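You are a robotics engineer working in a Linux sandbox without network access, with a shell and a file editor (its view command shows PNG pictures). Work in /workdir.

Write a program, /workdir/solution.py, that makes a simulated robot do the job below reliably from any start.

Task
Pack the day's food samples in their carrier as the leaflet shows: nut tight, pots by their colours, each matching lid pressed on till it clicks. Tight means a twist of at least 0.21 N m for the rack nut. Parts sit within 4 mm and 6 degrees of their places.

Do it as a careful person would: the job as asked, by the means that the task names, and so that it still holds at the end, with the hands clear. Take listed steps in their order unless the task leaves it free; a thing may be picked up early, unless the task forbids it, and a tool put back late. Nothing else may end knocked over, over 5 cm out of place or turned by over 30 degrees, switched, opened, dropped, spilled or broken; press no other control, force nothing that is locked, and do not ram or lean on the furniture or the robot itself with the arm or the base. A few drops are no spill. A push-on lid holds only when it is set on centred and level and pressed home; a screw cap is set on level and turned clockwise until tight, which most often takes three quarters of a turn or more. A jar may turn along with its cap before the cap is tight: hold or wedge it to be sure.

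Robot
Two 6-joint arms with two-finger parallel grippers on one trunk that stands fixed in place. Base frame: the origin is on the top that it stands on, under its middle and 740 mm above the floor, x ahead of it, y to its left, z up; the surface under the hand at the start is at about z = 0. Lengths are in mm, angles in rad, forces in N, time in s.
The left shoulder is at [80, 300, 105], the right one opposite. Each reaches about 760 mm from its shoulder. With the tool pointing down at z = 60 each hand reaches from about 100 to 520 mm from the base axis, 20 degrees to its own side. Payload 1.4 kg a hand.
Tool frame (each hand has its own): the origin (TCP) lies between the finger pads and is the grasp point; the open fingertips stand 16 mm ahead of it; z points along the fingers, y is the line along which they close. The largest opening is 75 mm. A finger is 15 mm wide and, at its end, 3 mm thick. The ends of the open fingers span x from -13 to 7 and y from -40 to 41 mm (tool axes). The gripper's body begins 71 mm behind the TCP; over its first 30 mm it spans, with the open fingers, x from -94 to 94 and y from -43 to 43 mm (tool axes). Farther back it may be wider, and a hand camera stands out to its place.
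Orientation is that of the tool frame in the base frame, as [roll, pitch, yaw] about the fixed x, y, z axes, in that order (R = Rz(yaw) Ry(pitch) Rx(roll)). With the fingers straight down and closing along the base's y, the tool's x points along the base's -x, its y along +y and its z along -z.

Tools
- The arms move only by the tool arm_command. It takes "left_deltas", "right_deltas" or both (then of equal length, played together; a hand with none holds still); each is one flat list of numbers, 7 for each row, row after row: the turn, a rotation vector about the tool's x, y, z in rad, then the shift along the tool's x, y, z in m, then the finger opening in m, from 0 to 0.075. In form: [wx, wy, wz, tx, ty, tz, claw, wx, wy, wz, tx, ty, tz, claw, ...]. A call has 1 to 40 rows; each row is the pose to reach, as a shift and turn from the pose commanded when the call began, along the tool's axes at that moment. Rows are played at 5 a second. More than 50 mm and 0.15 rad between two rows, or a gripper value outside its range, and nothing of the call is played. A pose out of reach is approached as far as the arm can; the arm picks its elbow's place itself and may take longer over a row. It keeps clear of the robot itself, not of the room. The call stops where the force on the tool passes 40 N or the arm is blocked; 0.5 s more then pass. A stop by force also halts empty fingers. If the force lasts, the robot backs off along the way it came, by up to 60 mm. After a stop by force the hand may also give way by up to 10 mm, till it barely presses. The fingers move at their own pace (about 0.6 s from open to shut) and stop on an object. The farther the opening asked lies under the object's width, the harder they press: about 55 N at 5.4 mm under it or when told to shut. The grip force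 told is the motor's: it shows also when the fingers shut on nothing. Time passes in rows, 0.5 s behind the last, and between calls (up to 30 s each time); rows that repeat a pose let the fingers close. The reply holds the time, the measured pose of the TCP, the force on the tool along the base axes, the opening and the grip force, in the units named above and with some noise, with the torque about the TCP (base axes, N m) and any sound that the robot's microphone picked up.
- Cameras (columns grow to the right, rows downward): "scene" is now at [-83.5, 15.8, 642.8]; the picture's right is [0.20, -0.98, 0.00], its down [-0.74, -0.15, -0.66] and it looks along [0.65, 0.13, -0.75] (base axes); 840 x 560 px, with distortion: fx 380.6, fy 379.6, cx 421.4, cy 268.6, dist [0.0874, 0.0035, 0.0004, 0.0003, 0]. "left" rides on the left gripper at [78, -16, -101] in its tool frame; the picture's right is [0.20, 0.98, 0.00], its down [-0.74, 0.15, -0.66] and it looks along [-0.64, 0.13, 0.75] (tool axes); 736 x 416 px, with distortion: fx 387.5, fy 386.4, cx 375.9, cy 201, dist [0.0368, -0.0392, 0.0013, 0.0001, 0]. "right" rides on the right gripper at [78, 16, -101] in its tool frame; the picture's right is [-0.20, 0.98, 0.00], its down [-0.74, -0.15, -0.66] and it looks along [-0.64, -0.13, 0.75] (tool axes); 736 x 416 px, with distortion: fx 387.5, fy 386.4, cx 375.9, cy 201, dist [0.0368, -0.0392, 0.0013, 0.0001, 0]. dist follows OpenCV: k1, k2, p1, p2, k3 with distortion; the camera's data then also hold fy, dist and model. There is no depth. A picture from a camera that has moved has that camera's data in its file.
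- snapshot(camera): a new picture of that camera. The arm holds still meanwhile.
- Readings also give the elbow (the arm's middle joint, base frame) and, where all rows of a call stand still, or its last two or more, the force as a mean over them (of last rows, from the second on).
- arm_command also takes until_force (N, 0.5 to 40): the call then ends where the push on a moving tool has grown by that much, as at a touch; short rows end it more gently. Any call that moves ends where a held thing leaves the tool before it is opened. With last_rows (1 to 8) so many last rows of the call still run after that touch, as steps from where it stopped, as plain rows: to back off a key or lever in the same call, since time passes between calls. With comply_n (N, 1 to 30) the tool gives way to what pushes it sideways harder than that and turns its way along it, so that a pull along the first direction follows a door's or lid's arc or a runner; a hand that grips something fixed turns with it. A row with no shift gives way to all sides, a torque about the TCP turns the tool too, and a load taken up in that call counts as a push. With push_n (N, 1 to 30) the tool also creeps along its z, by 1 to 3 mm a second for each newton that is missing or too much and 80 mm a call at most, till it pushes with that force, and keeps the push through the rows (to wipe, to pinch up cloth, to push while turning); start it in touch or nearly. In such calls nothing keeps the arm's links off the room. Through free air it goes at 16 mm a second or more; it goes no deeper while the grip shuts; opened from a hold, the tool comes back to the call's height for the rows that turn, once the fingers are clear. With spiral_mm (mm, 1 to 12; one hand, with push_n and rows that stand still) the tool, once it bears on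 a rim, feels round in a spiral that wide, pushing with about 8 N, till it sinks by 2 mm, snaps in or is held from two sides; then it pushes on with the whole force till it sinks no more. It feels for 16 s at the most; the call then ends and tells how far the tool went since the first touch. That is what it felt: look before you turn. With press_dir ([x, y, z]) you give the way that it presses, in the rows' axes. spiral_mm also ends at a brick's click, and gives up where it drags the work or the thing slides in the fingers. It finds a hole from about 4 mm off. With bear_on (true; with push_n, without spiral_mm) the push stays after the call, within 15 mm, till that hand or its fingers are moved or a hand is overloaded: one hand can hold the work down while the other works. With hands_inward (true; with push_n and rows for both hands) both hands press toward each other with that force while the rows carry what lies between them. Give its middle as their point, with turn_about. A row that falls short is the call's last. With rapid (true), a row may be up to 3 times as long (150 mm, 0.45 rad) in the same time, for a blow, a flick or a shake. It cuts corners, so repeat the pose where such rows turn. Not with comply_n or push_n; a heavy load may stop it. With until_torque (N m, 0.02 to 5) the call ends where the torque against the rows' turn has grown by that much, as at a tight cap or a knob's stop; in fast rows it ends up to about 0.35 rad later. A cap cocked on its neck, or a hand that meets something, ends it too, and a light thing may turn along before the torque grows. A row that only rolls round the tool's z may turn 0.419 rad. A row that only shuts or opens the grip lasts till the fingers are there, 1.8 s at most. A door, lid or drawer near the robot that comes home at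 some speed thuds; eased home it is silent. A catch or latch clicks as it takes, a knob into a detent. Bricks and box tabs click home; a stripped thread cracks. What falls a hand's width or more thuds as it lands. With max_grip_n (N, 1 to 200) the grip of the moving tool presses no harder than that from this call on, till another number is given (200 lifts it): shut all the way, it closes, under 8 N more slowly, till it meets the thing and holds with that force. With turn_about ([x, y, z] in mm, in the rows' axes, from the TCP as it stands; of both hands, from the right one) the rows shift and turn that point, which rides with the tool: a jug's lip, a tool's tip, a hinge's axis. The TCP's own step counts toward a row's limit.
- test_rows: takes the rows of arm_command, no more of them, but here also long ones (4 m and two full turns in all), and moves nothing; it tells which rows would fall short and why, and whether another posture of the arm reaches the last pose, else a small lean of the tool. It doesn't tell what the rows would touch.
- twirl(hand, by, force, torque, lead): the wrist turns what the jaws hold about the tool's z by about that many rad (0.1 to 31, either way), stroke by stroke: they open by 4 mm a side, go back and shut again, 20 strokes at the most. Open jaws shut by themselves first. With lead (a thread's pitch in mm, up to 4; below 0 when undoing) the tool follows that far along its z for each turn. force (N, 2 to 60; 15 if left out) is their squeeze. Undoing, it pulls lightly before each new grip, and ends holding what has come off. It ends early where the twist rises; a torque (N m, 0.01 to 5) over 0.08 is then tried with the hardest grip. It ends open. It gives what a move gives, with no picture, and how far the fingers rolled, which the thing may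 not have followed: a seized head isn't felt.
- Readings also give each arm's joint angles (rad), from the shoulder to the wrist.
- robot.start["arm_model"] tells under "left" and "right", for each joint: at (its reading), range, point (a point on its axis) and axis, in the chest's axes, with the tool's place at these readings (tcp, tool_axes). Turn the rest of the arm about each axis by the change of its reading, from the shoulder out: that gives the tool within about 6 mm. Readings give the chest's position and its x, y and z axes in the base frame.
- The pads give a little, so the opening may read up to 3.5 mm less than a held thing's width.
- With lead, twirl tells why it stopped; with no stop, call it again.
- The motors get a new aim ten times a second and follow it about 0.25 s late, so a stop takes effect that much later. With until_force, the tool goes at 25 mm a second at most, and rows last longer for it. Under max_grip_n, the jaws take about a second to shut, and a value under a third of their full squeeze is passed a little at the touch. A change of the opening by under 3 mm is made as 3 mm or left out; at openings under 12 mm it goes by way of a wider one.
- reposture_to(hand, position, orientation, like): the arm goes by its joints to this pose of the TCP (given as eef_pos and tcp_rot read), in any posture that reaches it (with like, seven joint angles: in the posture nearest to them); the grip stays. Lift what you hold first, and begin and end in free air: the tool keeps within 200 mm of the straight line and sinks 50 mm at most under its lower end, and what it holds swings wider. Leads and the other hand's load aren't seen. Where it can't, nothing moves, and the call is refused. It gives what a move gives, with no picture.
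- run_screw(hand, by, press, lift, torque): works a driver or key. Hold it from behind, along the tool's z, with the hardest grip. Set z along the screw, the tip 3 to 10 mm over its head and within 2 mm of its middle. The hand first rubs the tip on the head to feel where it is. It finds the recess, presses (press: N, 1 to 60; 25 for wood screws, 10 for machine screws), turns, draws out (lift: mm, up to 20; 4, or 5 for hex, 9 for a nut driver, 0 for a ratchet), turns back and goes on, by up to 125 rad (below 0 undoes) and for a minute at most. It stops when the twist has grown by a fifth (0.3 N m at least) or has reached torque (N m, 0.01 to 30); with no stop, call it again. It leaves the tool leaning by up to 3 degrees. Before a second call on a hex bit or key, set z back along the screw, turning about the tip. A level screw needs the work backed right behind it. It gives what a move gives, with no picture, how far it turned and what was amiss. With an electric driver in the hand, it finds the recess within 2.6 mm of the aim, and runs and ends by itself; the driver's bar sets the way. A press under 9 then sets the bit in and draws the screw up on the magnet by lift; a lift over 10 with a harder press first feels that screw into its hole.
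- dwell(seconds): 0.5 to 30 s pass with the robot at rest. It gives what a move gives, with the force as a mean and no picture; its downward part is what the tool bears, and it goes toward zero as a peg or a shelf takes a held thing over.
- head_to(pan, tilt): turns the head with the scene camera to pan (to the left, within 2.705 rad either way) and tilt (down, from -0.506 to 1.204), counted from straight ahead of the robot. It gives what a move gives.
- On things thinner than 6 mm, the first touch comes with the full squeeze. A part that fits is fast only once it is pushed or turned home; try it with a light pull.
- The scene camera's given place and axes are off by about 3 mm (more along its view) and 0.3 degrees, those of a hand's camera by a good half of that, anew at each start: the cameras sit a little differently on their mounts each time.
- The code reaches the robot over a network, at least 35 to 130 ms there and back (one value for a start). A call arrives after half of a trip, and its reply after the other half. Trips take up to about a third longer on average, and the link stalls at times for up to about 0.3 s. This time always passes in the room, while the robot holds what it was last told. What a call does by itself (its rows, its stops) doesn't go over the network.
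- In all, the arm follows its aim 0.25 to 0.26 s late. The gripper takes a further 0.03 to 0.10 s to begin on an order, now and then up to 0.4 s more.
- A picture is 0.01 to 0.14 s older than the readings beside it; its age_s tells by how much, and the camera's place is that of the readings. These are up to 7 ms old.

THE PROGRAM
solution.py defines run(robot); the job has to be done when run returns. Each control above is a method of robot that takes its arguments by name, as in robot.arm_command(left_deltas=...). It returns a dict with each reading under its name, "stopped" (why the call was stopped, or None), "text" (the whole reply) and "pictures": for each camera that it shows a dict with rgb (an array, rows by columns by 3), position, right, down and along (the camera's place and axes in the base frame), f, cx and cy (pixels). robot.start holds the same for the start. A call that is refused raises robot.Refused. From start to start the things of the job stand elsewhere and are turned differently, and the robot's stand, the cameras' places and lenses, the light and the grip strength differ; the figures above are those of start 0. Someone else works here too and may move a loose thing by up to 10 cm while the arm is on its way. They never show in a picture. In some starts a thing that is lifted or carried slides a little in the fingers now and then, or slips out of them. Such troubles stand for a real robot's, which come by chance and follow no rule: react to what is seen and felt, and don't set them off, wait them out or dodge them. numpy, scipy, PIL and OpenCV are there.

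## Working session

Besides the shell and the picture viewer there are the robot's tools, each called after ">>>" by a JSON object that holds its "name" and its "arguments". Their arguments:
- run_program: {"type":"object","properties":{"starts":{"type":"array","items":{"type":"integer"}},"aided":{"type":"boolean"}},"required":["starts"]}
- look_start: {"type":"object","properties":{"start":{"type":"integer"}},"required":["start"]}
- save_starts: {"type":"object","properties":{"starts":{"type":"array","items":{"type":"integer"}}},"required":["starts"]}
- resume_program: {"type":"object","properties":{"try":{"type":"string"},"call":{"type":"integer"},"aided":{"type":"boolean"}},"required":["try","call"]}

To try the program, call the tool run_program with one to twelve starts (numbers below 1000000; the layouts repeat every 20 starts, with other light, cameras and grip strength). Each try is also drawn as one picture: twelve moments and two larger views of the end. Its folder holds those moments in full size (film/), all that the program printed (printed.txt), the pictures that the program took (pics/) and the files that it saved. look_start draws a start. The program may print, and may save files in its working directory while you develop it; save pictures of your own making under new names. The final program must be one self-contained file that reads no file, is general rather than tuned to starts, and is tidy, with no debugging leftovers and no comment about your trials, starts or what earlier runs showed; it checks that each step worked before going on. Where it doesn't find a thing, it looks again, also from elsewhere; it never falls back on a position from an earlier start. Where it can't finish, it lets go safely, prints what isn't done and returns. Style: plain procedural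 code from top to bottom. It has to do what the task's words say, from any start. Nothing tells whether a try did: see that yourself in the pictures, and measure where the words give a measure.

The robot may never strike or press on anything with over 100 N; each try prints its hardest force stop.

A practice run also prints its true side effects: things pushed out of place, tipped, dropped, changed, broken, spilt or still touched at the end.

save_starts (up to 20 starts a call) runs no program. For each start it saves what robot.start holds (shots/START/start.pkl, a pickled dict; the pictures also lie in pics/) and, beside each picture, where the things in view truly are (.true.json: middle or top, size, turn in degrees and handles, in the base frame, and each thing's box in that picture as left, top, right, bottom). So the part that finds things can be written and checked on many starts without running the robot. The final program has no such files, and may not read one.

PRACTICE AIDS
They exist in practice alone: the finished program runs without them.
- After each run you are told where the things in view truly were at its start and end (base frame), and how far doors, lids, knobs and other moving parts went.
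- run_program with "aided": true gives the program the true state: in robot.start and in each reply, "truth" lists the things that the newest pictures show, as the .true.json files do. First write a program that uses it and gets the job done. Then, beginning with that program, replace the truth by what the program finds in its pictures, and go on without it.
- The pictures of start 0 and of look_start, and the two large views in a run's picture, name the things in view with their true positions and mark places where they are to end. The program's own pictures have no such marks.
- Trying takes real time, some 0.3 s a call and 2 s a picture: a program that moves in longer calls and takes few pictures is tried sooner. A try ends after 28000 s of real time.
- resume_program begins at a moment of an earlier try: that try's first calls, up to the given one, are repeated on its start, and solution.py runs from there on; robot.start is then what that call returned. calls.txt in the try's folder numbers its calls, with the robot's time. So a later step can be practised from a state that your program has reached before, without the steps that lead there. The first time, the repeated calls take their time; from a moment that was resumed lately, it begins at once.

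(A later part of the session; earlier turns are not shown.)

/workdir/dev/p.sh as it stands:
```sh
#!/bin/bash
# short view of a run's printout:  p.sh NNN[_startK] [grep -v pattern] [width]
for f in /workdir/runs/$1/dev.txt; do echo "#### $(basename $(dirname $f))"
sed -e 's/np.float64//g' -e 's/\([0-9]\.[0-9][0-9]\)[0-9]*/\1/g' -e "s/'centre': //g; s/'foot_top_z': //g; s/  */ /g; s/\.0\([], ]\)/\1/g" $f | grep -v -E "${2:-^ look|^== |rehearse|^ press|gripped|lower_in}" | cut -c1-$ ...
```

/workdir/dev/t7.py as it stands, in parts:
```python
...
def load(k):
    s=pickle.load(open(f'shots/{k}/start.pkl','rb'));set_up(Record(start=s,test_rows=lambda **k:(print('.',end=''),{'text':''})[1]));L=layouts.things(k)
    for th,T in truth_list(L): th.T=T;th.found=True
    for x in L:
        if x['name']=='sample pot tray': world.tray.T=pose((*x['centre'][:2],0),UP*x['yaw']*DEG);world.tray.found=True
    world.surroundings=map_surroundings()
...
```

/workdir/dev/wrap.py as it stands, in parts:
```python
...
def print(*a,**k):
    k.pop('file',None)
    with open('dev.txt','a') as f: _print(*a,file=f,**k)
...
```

View /workdir/v/m.png

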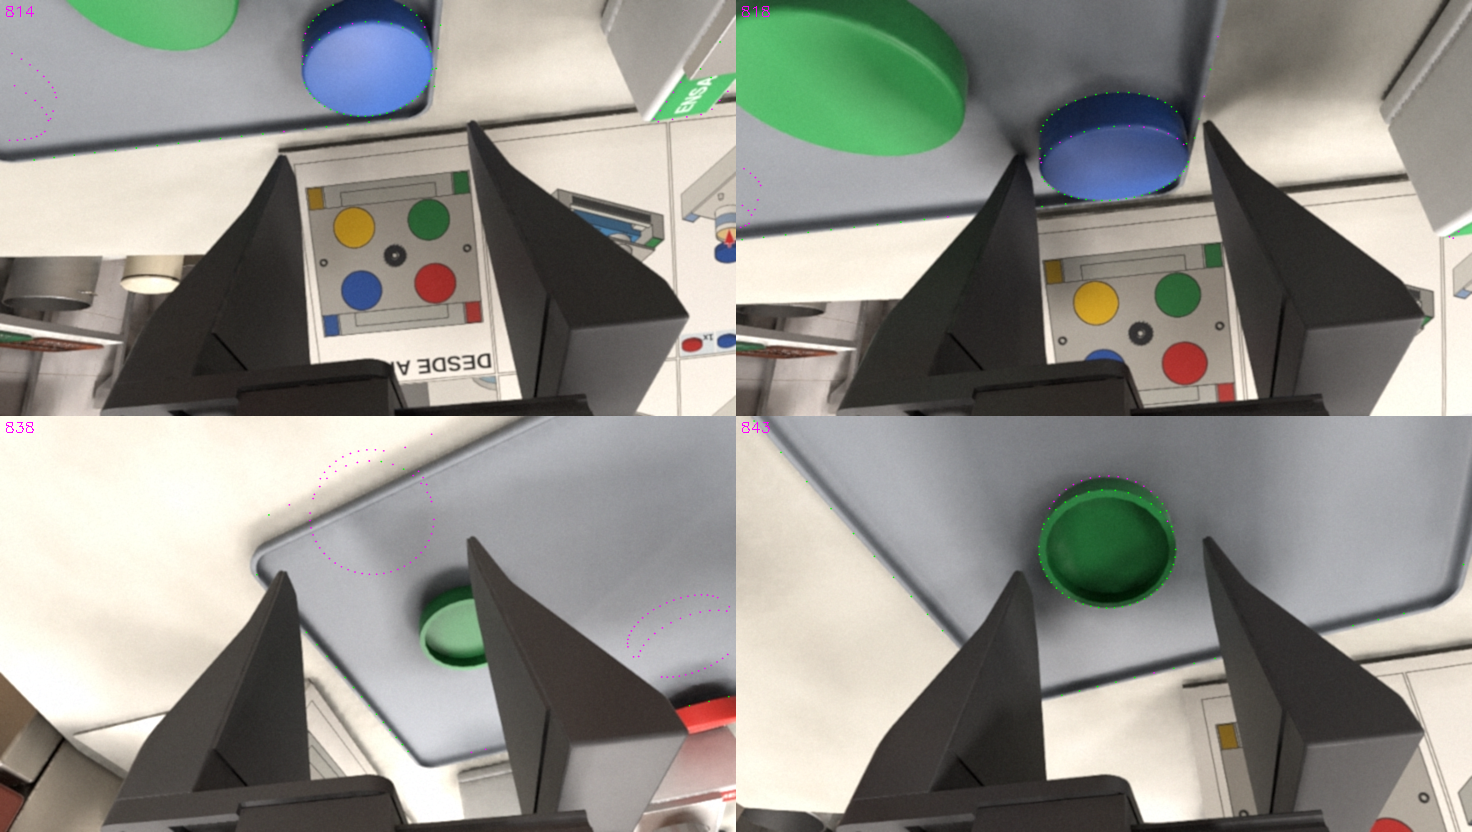

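```bash
cd /workdir && dev/p.sh 024_start4 '^ look|^== |rehearse|lower_in|^ press' 200 | sed -n '8,40p'; dev/p.sh 024_start4 'zzz' 250 | tail -5 | head -3;  for f in runs/02[124]*/dev.txt; do grep 'PLAN\|gripped ' $f | grep -v '^==' | awk '/PLAN/{k=($3=="lid"||$3=="pot"||$3=="pack")?$3:$2} /gripped/{print k,$2}'; done | sort -k1,1 -k2,2n | awk '{a[$1]=a[$1]" "$2} END{for(k in a) print k,a[k]}'
```

```text
PLAN rack left open 46 lean 10 shift -0 pick r376 h -23 put r386 h 9 cost 0.7 tip 0 top 145 
 gripped 21.2
 placed [-0.4 -0.4 0.2] tilt 0.1 SITS rack: true [324, 17] z[50, 91] yaw -98 tilt 0
PLAN nut right open 42 lean 15 shift -3 pick r227 h -39 put r412 h 2 cost 5.3 tip 0 top 138 
 gripped 28.7
 placed [-0.3 0.6 1. ] tilt 0.2 SITS nut: true [324, 18] z[98, 112] yaw -56 tilt 0
TIGHTEN left 0 204
 [230 arm_command t=673] stopped in row 7 (left hand): the held thing left the tool; the commanded pose is now the measured one | stopped in row 7 (left hand): the held thing left the tool; the comman
 twists [0.08, 0.07, 0.04, 0.05, 0.06, 0.04, 0.07, 0.06, 0.07, 0.1, 0.09, 0.07, 0.05, 0.06, 0.09, 0.04, 0.07, 0.08, 0.08, 0.06, 0.06, 0, -0.01, 0.02, 0.08, 0.06, 0.06, 0.18, 0.34, 0.57, 0.27, 0.23, 0.
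 nut: true [323, 18] z[91, 105] yaw -86 tilt 0 est [326.1 18.6 91.1] yaw -157.7
 carrier: true [323, 18] z[0, 105] yaw 82 tilt 0 est [326.3 18.7 -0.1] yaw 82.6
stopped in row 7 (left hand): the held thing left the tool; the commanded pose is now the measured one
TIGHTEN left 0 204
 [245 arm_command t=709] stopped in row 7 (left hand): the held thing left the tool; the commanded pose is now the measured one | stopped in row 7 (left hand): the held thing left the tool; the comman
 twists [0.33, 0.63, 0.23, 0.71, 0.13] z 91.2 False
 nut: true [323, 19] z[91, 105] yaw -88 tilt 0 est [325.8 18.8 91.1] yaw -157.8
 carrier: true [323, 19] z[0, 105] yaw 82 tilt 0 est [326. 18.9 -0.1] yaw 82.6
stopped in row 7 (left hand): the held thing left the tool; the commanded pose is now the measured one
TIGHTEN left 0 204
 [275 arm_command t=777] stopped in row 1 (left hand): the held thing left the tool; the commanded pose is now the measured one | stopped in row 1 (left hand): the held thing left the tool; the comman
 twists [0.31, 0.63, 0.32, 0.58, 0.37, 0.56, 0.34, 0.44, 0.4, 0.58, 0.44, 0.33, 0.46, 0.47, 0.06] z 91.1 False
 nut: true [323, 19] z[91, 105] yaw -92 tilt 0 est [325.2 19.4 91.1] yaw -158.0
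 carrier: true [323, 19] z[0, 105] yaw 82 tilt 0 est [325.4 19.4 -0.1] yaw 82.5
stopped in row 1 (left hand): the held thing left the tool; the commanded pose is now the measured one
TIGHTEN left 0 204
 twists [0.36, 0.4] z 91.1 True
 nut: true [323, 19] z[91, 105] yaw -92 tilt 0 est [323.8 18.5 91. ] yaw -158.6
 carrier: true [323, 19] z[0, 105] yaw 82 tilt 0 est [324. 18.6 -0.1] yaw 82.3
PLAN yellow pot right open 62 lean 20 shift -1 pick r200 h 5 put r473 h 3 cost 1.6 tip 2 top 172 
the yellow pot has moved
PLAN yellow pot right open 62 lean 20 shift -1 pick r205 h 44 put r473 h 3 cost 1.9 tip 2 top 172 
 gripped 44.1
 placed [-0.9 0.1 0. ] tilt 0.2 SITS yellow pot: true [368, 58] z[32, 98] yaw -88 tilt 0
 look 485 right: rack 0.92/0.4 0.3,0.1 | rlid 0.78/1 0.9,1 | blid 0.74/0.4 0.2,0 | glid 0.67/0.6 0.1,0.1 | ylid 0.79/1 0.1,0 | nut 0.82/0.8 0,0.0
 placed [ 1. 0.3 -0.1] tilt 1.2 SITS red lid: true [277, -20] z[91, 103] yaw -60 tilt 0
 look 488 scene: carrier 0.93/0.4 0.1,0 | rack 0.86/0.5 0,0 | rlid 0.90/1 0.3,0.1 | blid 0.87/1 0,0 | glid 0.84/1 0,0 | ylid 0.80/1 0,0 | !!gpot 0.19/0.3 0,0 | nut 0.84/0.8 0.1,0 | ptray 1.00/1 0.4,0.1
nut  26.0 26.1 26.2 26.2 26.2 26.2 26.3 26.4 26.4 26.4 26.8 28.7
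lid  49.3 49.4 49.4 49.5 49.5 49.5 49.5 49.5 49.5 49.6 49.6 49.6 49.6 49.6 49.6 49.6 49.6 49.7 49.7 49.7 49.7 49.7 49.7 49.7 49.7 49.7 49.7 49.7 49.8 49.8 49.8 49.8 49.8 49.8 49.8 49.8 49.8 49.9 49.9 49.9 49.9 49.9 49.9 49.9 49.9 49.9 49.9 50.0 50.0 50.0 50.0 50.0 50.1 50.1 50.2 50.2 51.7 52.3
pot  43.6 43.7 43.8 43.8 43.8 43.8 43.9 43.9 43.9 44.0 44.0 44.0 44.0 44.0 44.0 44.0 44.0 44.1 44.1 44.1 44.1 44.1 44.1 44.1 44.1 44.1 44.1 44.1 44.1 44.2 44.2 44.2 44.2 44.2 44.2 44.2 44.2 44.2 44.2 44.2 44.2 44.2 44.2 44.2 44.3 44.4
pack  49.3 49.3 49.3 49.4 49.4 49.4 49.4 49.4 49.4 49.5 49.5 49.5 49.5 49.5 49.5 49.5 49.5 49.5 49.5 49.5 49.6 49.6 49.6 49.6 49.6 49.6 49.6 49.6
rack  20.6 20.7 20.7 21.1 21.1 21.1 21.2 21.2 21.3 21.3 21.3 21.4
```

```bash
cd /workdir && python3 - <<'EOF'
import pickle,numpy as np
def hist(run,name,lo,hi):
    log=pickle.load(open(f'/workdir/runs/{run}/log.pkl','rb'))
    for n,nm,k,r in log:
        if lo<=n<=hi and nm=='arm_command':
            side='left' if 'left_deltas' in k else 'right'
            t=[t for t in r.get('truth') or [] if name in t['name']]
            print(n,side,len(k[side+'_deltas'])//7,'rows t=%.1f'%r['clock'],r[side+'_eef_pos'],'w',r[side+'_width'],'ff',r[side+'_finger_force'],'M',r[side+'_ft_torque'],t and (t[0]['centre'],t[0]['yaw'],t[0]['tilt']),r.get('heard'),(r['stopped'] or '')[:30])
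hist('024_start1','custard',386,393)
hist('024_start4','nut',224,234)
hist('024_start4','nut',272,277)
EOF
```

```text
387 right 23 rows t=890.6 [202.8, -295.1, 56.1] w 62.2 ff 0.0 M [-0.01, -0.02, 0.01] ([203.0, -295.0, 37.0], -88.0, 0) None 
389 right 4 rows t=893.6 [202.9, -294.8, 56.1] w 43.6 ff 24.6 M [0.01, 0.01, 0.01] ([203.0, -295.0, 37.0], -87.0, 0) None 
390 right 40 rows t=896.5 [218.0, -290.7, 98.0] w 15.0 ff 0.1 M [0.03, 0.0, -0.01] ([205.0, -296.0, 37.0], -87.0, 0) None stopped in row 7 (right hand):
391 right 4 rows t=898.2 [218.0, -290.8, 98.0] w 42.0 ff 0.0 M [0.01, -0.01, -0.02] ([205.0, -296.0, 37.0], -87.0, 0) None 
392 right 8 rows t=900.4 [217.7, -291.1, 138.4] w 42.0 ff 0.1 M [-0.02, -0.01, -0.02] ([205.0, -296.0, 37.0], -87.0, 0) None 
393 right 31 rows t=907.4 [200.7, -531.8, 192.7] w 42.0 ff 0.0 M [-0.02, -0.03, 0.1] ([205.0, -296.0, 37.0], -87.0, 0) None 
224 left 4 rows t=660.4 [321.5, 12.7, 105.1] w 26.3 ff 41.2 M [-0.18, -0.2, 0.1] ([324.0, 18.0, 98.0], -85.0, 0) None 
225 left 7 rows t=662.5 [321.9, 13.7, 104.5] w 26.6 ff 42.7 M [0.02, 0.01, 0.23] ([324.0, 18.0, 98.0], -85.0, 0) None 
226 left 7 rows t=664.5 [322.6, 13.8, 104.2] w 26.3 ff 41.9 M [0.07, 0.0, 0.6] ([324.0, 18.0, 98.0], -85.0, 0) None 
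227 left 7 rows t=666.6 [320.4, 13.0, 103.9] w 26.7 ff 43.2 M [0.26, 0.08, 0.19] ([324.0, 18.0, 98.0], -85.0, 0) None 
228 left 7 rows t=668.6 [322.8, 11.9, 103.5] w 26.1 ff 39.6 M [0.23, 0.01, 0.62] ([324.0, 18.0, 98.0], -86.0, 0) None 
229 left 7 rows t=670.6 [325.1, 8.3, 103.4] w 25.8 ff 38.4 M [0.15, -0.06, 0.14] ([324.0, 18.0, 98.0], -86.0, 0) None 
230 left 7 rows t=672.6 [331.2, -1.0, 102.4] w 0.0 ff 12.7 M [0.01, -0.02, 0.04] ([323.0, 18.0, 98.0], -86.0, 0) None stopped in row 7 (left hand): 
231 left 4 rows t=674.4 [332.7, -2.9, 102.3] w 42.4 ff 0.1 M [-0.05, -0.03, -0.01] ([323.0, 18.0, 98.0], -86.0, 0) None 
232 left 8 rows t=676.8 [334.4, -4.6, 137.7] w 42.4 ff 0.1 M [-0.01, -0.03, -0.04] ([323.0, 18.0, 98.0], -86.0, 0) None 
233 left 30 rows t=684.6 [322.5, 10.9, 161.7] w 42.4 ff 0.0 M [-0.01, -0.01, -0.06] ([323.0, 18.0, 98.0], -86.0, 0) None 
272 left 7 rows t=772.1 [322.1, 14.3, 106.1] w 25.8 ff 40.5 M [0.14, 0.11, 0.46] ([323.0, 19.0, 98.0], -91.0, 0) None 
273 left 7 rows t=774.1 [325.3, 13.9, 105.8] w 26.8 ff 45.1 M [0.29, 0.15, 0.47] ([323.0, 19.0, 98.0], -92.0, 0) None 
274 left 7 rows t=776.3 [332.7, 8.7, 105.2] w 19.0 ff 4.2 M [-0.03, 0.04, 0.06] ([323.0, 19.0, 98.0], -92.0, 0) None 
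275 left 7 rows t=776.8 [336.8, 7.1, 104.6] w 0.0 ff 40.7 M [0.05, -0.04, 0.07] ([323.0, 19.0, 98.0], -92.0, 0) None stopped in row 1 (left hand): 
276 left 4 rows t=778.4 [339.0, 6.9, 104.4] w 42.3 ff 0.1 M [0.01, -0.02, -0.03] ([323.0, 19.0, 98.0], -92.0, 0) None 
277 left 7 rows t=780.4 [341.3, 5.6, 139.3] w 42.3 ff 0.1 M [-0.05, -0.05, -0.01] ([323.0, 19.0, 98.0], -92.0, 0) None 
```

```bash
cd /workdir; wc -l src/*.py; cat src/a_head.py src/b_shapes.py
```

```text
   85 src/a_head.py
  220 src/b_shapes.py
  205 src/c_filter.py
  307 src/d_vision.py
  170 src/e_move.py
  220 src/f_plan.py
  111 src/g_find.py
  339 src/h_job.py
 1657 total
"""Pack the day's food samples in their carrier.

The leaflet's order is followed: two cold packs, the rack, its nut, four pots, four lids.

The arms' readings are some millimetres and degrees off, so a Kalman filter holds the pose of every
thing and camera together with the errors of both arms.  Each picture corrects it, by matching the
known outlines of the things to the edges in the picture.  Every grasp and every setting down is
aimed from a fresh picture and checked in another.

Lengths are in mm, angles in rad.  Poses are 4x4 matrices; a thing's frame is at the middle of its foot.
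"""
import itertools
from types import SimpleNamespace as Record

import cv2
import numpy as np
from scipy.linalg import block_diag
from scipy.spatial import ConvexHull
from scipy.spatial.transform import Rotation

DEG = np.pi / 180
UP = np.array([0.0, 0.0, 1.0])
inv = np.linalg.inv
norm = np.linalg.norm

# All that is known of the robot and the room; set_up() fills it.
world = Record()


class Setback(Exception):
    """A step didn't work; the text tells how."""


# ------------------------------------------------------------------------------------------ poses

def pose(shift=(0, 0, 0), turn=(0, 0, 0)):
    """The pose, or poses, with this shift and rotation vector."""
    shift, turn = np.broadcast_arrays(np.asarray(shift, float), np.asarray(turn, float))
    T = np.zeros(shift.shape[:-1] + (4, 4))
    T[..., :3, :3] = Rotation.from_rotvec(np.array(turn).reshape(-1, 3)).as_matrix().reshape(turn.shape + (3,))
    T[..., :3, 3] = shift
    T[..., 3, 3] = 1
    return T


def pose_of(position, rotation):
    return pose(position, Rotation.from_matrix(rotation).as_rotvec())


def nudge(twist):
    return pose(twist[..., :3], twist[..., 3:])


def twist_of(T):
    return np.concatenate([T[..., :3, 3], Rotation.from_matrix(T[..., :3, :3]).as_rotvec()], -1)


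def apply(T, points):
    """Points moved by one pose or by each of several."""
    return np.asarray(points, float) @ np.swapaxes(T[..., :3, :3], -1, -2) + T[..., None, :3, 3]


def adjoint(T):
    """Carries a twist given in the frame T over to the frame that T is given in."""
    R = T[:3, :3]
    return np.block([[R, np.cross(T[:3, 3], R.T).T], [np.zeros((3, 3)), R]])


def unit(v):
    v = np.asarray(v, float)
    return v / np.maximum(norm(v, axis=-1, keepdims=True), 1e-9)


def yaw_of(T):
    return np.arctan2(T[1, 0], T[0, 0])


def tilt_of(T):
    return np.arccos(np.clip(T[2, 2], -1, 1))


def wrap(angle, period=2 * np.pi):
    return (angle + period / 2) % period - period / 2


# ----------------------------------------------------------------------------------------- shapes

# The corner of the carrier (signs of x and y) that bears each colour's label.
CORNERS = {'red': (-1, 1), 'blue': (1, 1), 'green': (-1, -1), 'yellow': (1, -1)}
HOLE_X, HOLE_Y = 46.1, 40.1
PIN_X, PIN_TOP, STUD_TOP = 89.2, 63.7, 105.0
FLOOR_TOP, PACK_TOP, WALL_TOP, TUBE_TOP, THREAD_START = 10.0, 32.0, 50.0, 91.0, 98.5
POCKET_Y, LID_REST = 40.0, 60.0
HALF_WIDTH = {'tray': 110.0, 'carrier': 95.0, 'pack': 25.0, 'rack': 67.5, 'nut': 14.0, 'pot': 22.8, 'lid': 25.05}
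REST_HEIGHT = {'tray': 0.0, 'carrier': 0.0, 'pack': 4.0, 'rack': 12.0, 'nut': 4.0, 'pot': 4.0, 'lid': 4.0}
# The turn after which a thing looks the same again; round things have none.
SYMMETRY = {'tray': np.pi, 'carrier': 2 * np.pi, 'pack': np.pi, 'rack': np.pi}

# How the colour steps across an outline, from outside to inside; 'any' takes every step.
STEPS = {'any': (0, 0, 0), 'light': (1, 1, 1), 'dark': (-1, -1, -1), 'ice': (-.8, .1, .7),
         'red': (1, -.5, -.5), 'green': (-.5, 1, -.5), 'blue': (-.7, -.1, .8), 'yellow': (.5, .5, -1)}
STEP_NAMES = list(STEPS)
STEP_WEIGHTS = unit(list(STEPS.values()))
HUES = {'red': 4 * DEG, 'yellow': 49 * DEG, 'green': 128 * DEG, 'blue': -138 * DEG, 'ice': -159 * DEG,
        'food': 52 * DEG}


def outline_points(points, along, outward, step):
    """Rows of an outline: the point, the way along the outline, the way out of it, the colour step."""
    points, along, outward = np.broadcast_arrays(points, unit(along), np.asarray(outward, float))
    return np.c_[points, along, outward, np.full(len(points), STEP_NAMES.index(step))]


def line(a, b, outward, step, count):
    way = np.subtract(b, a)
    return outline_points(a + way * (np.arange(count)[:, None] + .5) / count, way, outward, step)


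def rectangle(xs, ys, z, step, count_x, count_y):
    (x0, x1), (y0, y1) = sorted(xs), sorted(ys)
    return np.vstack([line((x0, y0, z), (x1, y0, z), (0, -1, 0), step, count_x),
                      line((x0, y1, z), (x1, y1, z), (0, 1, 0), step, count_x),
                      line((x0, y0, z), (x0, y1, z), (-1, 0, 0), step, count_y),
                      line((x1, y0, z), (x1, y1, z), (1, 0, 0), step, count_y)])


def circle(centre, radius, step, count, near=None, far=None, outward=None):
    """A level circle: all of it, or only the half near to a point, or the half far from it."""
    angle = np.arange(count) * 2 * np.pi / count
    spoke = np.c_[np.cos(angle), np.sin(angle), np.zeros(count)]
    rows = outline_points(centre + radius * spoke, np.cross(UP, spoke), spoke if outward is None else outward, step)
    for eye, side in ((near, 1), (far, -1)):
        if eye is not None:
            rows = rows[side * np.sum(unit(eye[:2] - rows[:, :2]) * spoke[:, :2], 1) > .15]
    return rows


def flanks(x, radius, z0, z1, step, count, eye):
    """The two straight sides of an upright cylinder, as seen from eye."""
    middle = np.arctan2(eye[1], eye[0] - x)
    half = np.arccos(min(1, radius / max(np.hypot(eye[1], eye[0] - x), 1)))
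    spokes = [np.array([np.cos(a), np.sin(a), 0]) for a in (middle - half, middle + half)]
    return np.vstack([line((x, 0, z0) + radius * s, (x, 0, z1) + radius * s, s, step, count) for s in spokes])


def carrier_outline(eye):
    parts = [rectangle((a * 80.3, a * 98.2), (b * 52.3, b * 94.2), 50.3, colour, 4, 9)
             for colour, (a, b) in CORNERS.items()]
    for a in (-1, 1):
        parts += [line((a * 100, -50, 50.3), (a * 100, 50, 50.3), (a, 0, 0), 'any', 8),
                  line((a * 77.5, -50, 50.3), (a * 77.5, 50, 50.3), (-a, 0, 0), 'any', 8),
                  line((-75, a * 95, 25), (75, a * 95, 25), (0, a, 0), 'any', 10),
                  line((-75, a * 86, 25), (75, a * 86, 25), (0, -a, 0), 'any', 10),
                  line((a * 58.3, -11, 21), (a * 58.3, 11, 21), (-a, 0, 0), 'any', 3),
                  flanks(a * PIN_X, 4, 52, 62, 'any', 3, eye),
                  circle((a * PIN_X, 0, 50.3), 4, 'any', 8, near=eye),
                  circle((a * PIN_X, 0, PIN_TOP), 3, 'any', 8, far=eye)]
    return parts + [flanks(0, 4, 20, 102, 'any', 12, eye), circle((0, 0, STUD_TOP), 3, 'any', 10, far=eye),
                    circle((0, 0, FLOOR_TOP), 4, 'any', 10, near=eye)]


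def pack_outline(eye):
    parts = [rectangle((x - 4, x + 4), (-18, 18), 22, 'light', 1, 7) for x in (-60.2, 0, 60.2)]
    rounding = 5.3
    for side, half, length, count in (((0, 1, 0), 25, 70, 18), ((0, -1, 0), 25, 70, 18),
                                      ((1, 0, 0), 76, 19, 6), ((-1, 0, 0), 76, 19, 6)):
        along = np.cross(UP, side)
        axis = np.multiply(side, half - rounding) + UP * (22 - rounding if eye @ side < half else rounding)
        outward = unit(np.cross(along, eye - axis))
        outward *= np.sign(outward @ side)
        middle = axis + rounding * outward
        parts.append(line(middle - length * along, middle + length * along, outward, 'ice', count))
    return parts


def finger_outline(width):
    parts = []
    for side in (-1, 1):
        for a, b, outward, count in (((6, 3.36, 12), (6, 6.89, -8), (0, 1, 0), 10),
                                     ((6, 10.29, -18), (6, 20.34, -42), (0, 1, 0), 10),
                                     ((-17.75, .05, 2), (-52.33, 2.4, -36), (-1, -1, 0), 16),
                                     ((5, .9, 16.87), (5, 1.7, 16.87), (0, 0, 1), 2)):
            ends = (np.array([a, b]) + (0, width / 2, 0)) * (1, side, 1)
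            parts.append(line(*ends, np.multiply(outward, (1, side, 1)), 'dark', count))
    return parts


def band_shows(eye):
    """Whether the coloured band round a pot can be made out; from straight above it can't."""
    return norm(eye[:2]) - 23 > .15 * (eye[2] - 46)


def outline(thing, eye):
    """The edges that a thing shows to an eye at this place of the thing's own frame."""
    colour, close = thing.colour, norm(eye) < 400
    if thing.kind == 'carrier':
        parts = carrier_outline(eye)
    elif thing.kind == 'fingers':
        parts = finger_outline(thing.parent.width)
    elif thing.kind == 'pack':
        parts = pack_outline(eye)
    elif thing.kind == 'tray':
        parts = [line((a * 110, -130, z), (a * 110, 130, z), (a, 0, 0), 'dark', 24)
                 for a in (-1, 1) for z in [2 if a * eye[0] > 110 else 9]]
        parts += [line((-95, a * 145, z), (95, a * 145, z), (0, a, 0), 'dark', 18)
                  for a in (-1, 1) for z in [2 if a * eye[1] > 145 else 9]]
    elif thing.kind == 'rack':
        parts = [circle((a * HOLE_X, b * HOLE_Y, 4.4), 23.5, 'any', 24) for a, b in CORNERS.values()]
        parts += [circle((a * PIN_X, 0, 4.4), 4.7, 'any', 8) for a in (-1, 1)]
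        parts += [rectangle((-100, 100), (-67.5, 67.5), 4.4, 'any', 20, 14), circle((0, 0, 41), 10.9, 'any', 16),
                  circle((0, 0, 41), 4.6, 'dark', 10), circle((0, 0, 4.4), 10.9, 'dark', 16, near=eye),
                  flanks(0, 10.9, 6, 38, 'dark', 5, eye)]
    elif thing.kind == 'pot':
        parts = [circle((0, 0, 62.2), 21, 'any' if close else 'yellow', 36, far=eye)]
        if band_shows(eye):
            parts += [flanks(0, 22.8, 39, 53, colour, 3, eye),
                      circle((0, 0, 38.3), 22.8, colour, 36, near=eye, outward=-UP),
                      circle((0, 0, 56), 22.8, colour if close else 'any', 36, near=eye, outward=UP)]
        if close:
            parts += [circle((0, 0, 66), 22.5, 'any', 28, far=eye),
                      circle((0, 0, 0), 20.2, 'any', 28, near=eye, outward=-UP)]
        else:
            parts += [circle((0, 0, 64), 21, 'yellow', 36, near=eye)]
    elif thing.kind == 'lid':
        parts = [circle((0, 0, 12), 25.05, colour, 48, far=eye), circle((0, 0, 12), 25.05, 'any', 36, near=eye),
                 circle((0, 0, 0), 25.05, colour if close else 'any', 48, near=eye, outward=-UP),
                 flanks(0, 25.05, 2, 10, colour, 2, eye)]
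    else:
        parts = [circle((0, 0, 14), 14, 'any', 36), circle((0, 0, 14), 4.1, 'dark', 12),
                 circle((0, 0, 0), 14, 'dark', 36, near=eye, outward=-UP)]
    rows = np.vstack(parts)
    rows[:, 3:6] *= np.sign(np.sum(np.cross(rows[:, 3:6], rows[:, 6:9]) * (eye - rows[:, :3]), 1))[:, None]
    return rows


def patches(thing, eye):
    """Points of a thing whose hue is known, and those hues."""
    if thing.kind == 'carrier':
        spots = [((a * x, b * y, 50.3), colour) for colour, (a, b) in CORNERS.items()
                 for x, y in ((89, 58), (85, 73), (93, 73), (89, 88))]
    elif thing.kind == 'pack':
        spots = [((x, y, 22), 'ice') for x in (-69, -45, -15, 15, 45, 69) for y in (-14, 14)]
    elif thing.kind == 'lid':
        spots = [((*spot[:2], 12), thing.colour) for spot in circle((0, 0, 0), 18, 'any', 12)]
    elif thing.kind == 'pot':
        spots = [(spot[:3], 'food') for spot in circle((0, 0, 62.2), 12, 'any', 6)]
        if band_shows(eye):
            spots += [(spot[:3], thing.colour) for spot in circle((0, 0, 46), 22.8, 'any', 20, near=eye)]
    else:
        spots = []
    return np.array([spot for spot, _ in spots]).reshape(-1, 3), np.array([HUES[hue] for _, hue in spots])


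def solid(points):
    """The convex hull of these points."""
    hull = ConvexHull(np.array(list(points), float))
    return Record(planes=np.unique(hull.equations.round(6), axis=0), corners=hull.points,
                  faces=hull.points[hull.simplices])


def skin(solids):
    """Points all over the surface of solids, some 6 mm apart."""
    points = []
    for face in np.vstack([part.faces for part in solids]):
        n = int(norm(face - np.roll(face, 1, 0), axis=1).max() / 5) + 1
        points.append(np.array([(i, j, n - i - j) for i in range(n + 1) for j in range(n + 1 - i)]) / n @ face)
    points = np.vstack(points)
    return np.vstack([points[np.unique(points // 6, axis=0, return_index=True)[1]]] + [part.corners for part in solids])


def block(xs, ys, zs):
    return solid(itertools.product(xs, ys, zs))


def drum(radius, z0, z1, x=0):
    return solid(np.vstack([circle((x, 0, z), radius * 1.02, 'any', 12)[:, :3] for z in (z0, z1)]))


SOLIDS = {
    'tray': [block((a * 106, a * 110), (-145, 145), (0, 10)) for a in (-1, 1)]
            + [block((-110, 110), (a * 141, a * 145), (0, 10)) for a in (-1, 1)],
    'carrier': [block((a * 77.5, a * 100), (-95, 95), (0, WALL_TOP)) for a in (-1, 1)]
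               + [block((-78, 78), (a * 86, a * 95), (0, 25)) for a in (-1, 1)]
               + [drum(4, WALL_TOP, PIN_TOP, a * PIN_X) for a in (-1, 1)]
               + [drum(4, 0, STUD_TOP), block((-100, 100), (-95, 95), (0, FLOOR_TOP))],
    'pack': [solid(point for x, y, z in ((76, 25, (4, 18)), (72, 21, (0, 22)))
                   for point in itertools.product((-x, x), (-y, y), z))],
    'rack': [block((-100, 100), (-67.5, 67.5), (0, 4.4)), drum(10.9, 0, 41)],
    'nut': [drum(14, 0, 14)],
    'pot': [drum(21, 0, 62.2)],
    'lid': [drum(25.05, 0, 12)],
}

# Cuts through a finger, from its tip up: tool z, the span in x, the span in y outward from the pad.
FINGER_CUTS = ((16.5, (-5.4, 5.4), (0, 2.6)), (-12, (-31, 6), (0, 7.8)), (-52, (-67, 6.5), (0, 24.5)),
               (-64, (-78, 7), (0, 24.5)))
FINGER_SOLIDS = [solid((x, y, z) for z, xs, ys in pair for x in xs for y in ys)
                 for pair in zip(FINGER_CUTS, FINGER_CUTS[1:])]
# The gripper's rail, its motor and the camera on its stalk: spans in the tool's x, y and z.
HAND_BLOCKS = (((-94, 8), (-62, 62), (-100, -64)), ((-80, -8), (-36, 36), (-200, -100)),
               ((8, 60), (-24, 24), (-135, -95)), ((60, 96), (-36, 36), (-135, -84)))
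HAND_SOLIDS = [block(*spans) for spans in HAND_BLOCKS]
FINGER_SKIN, HAND_SKIN = skin(FINGER_SOLIDS), skin(HAND_SOLIDS)
```

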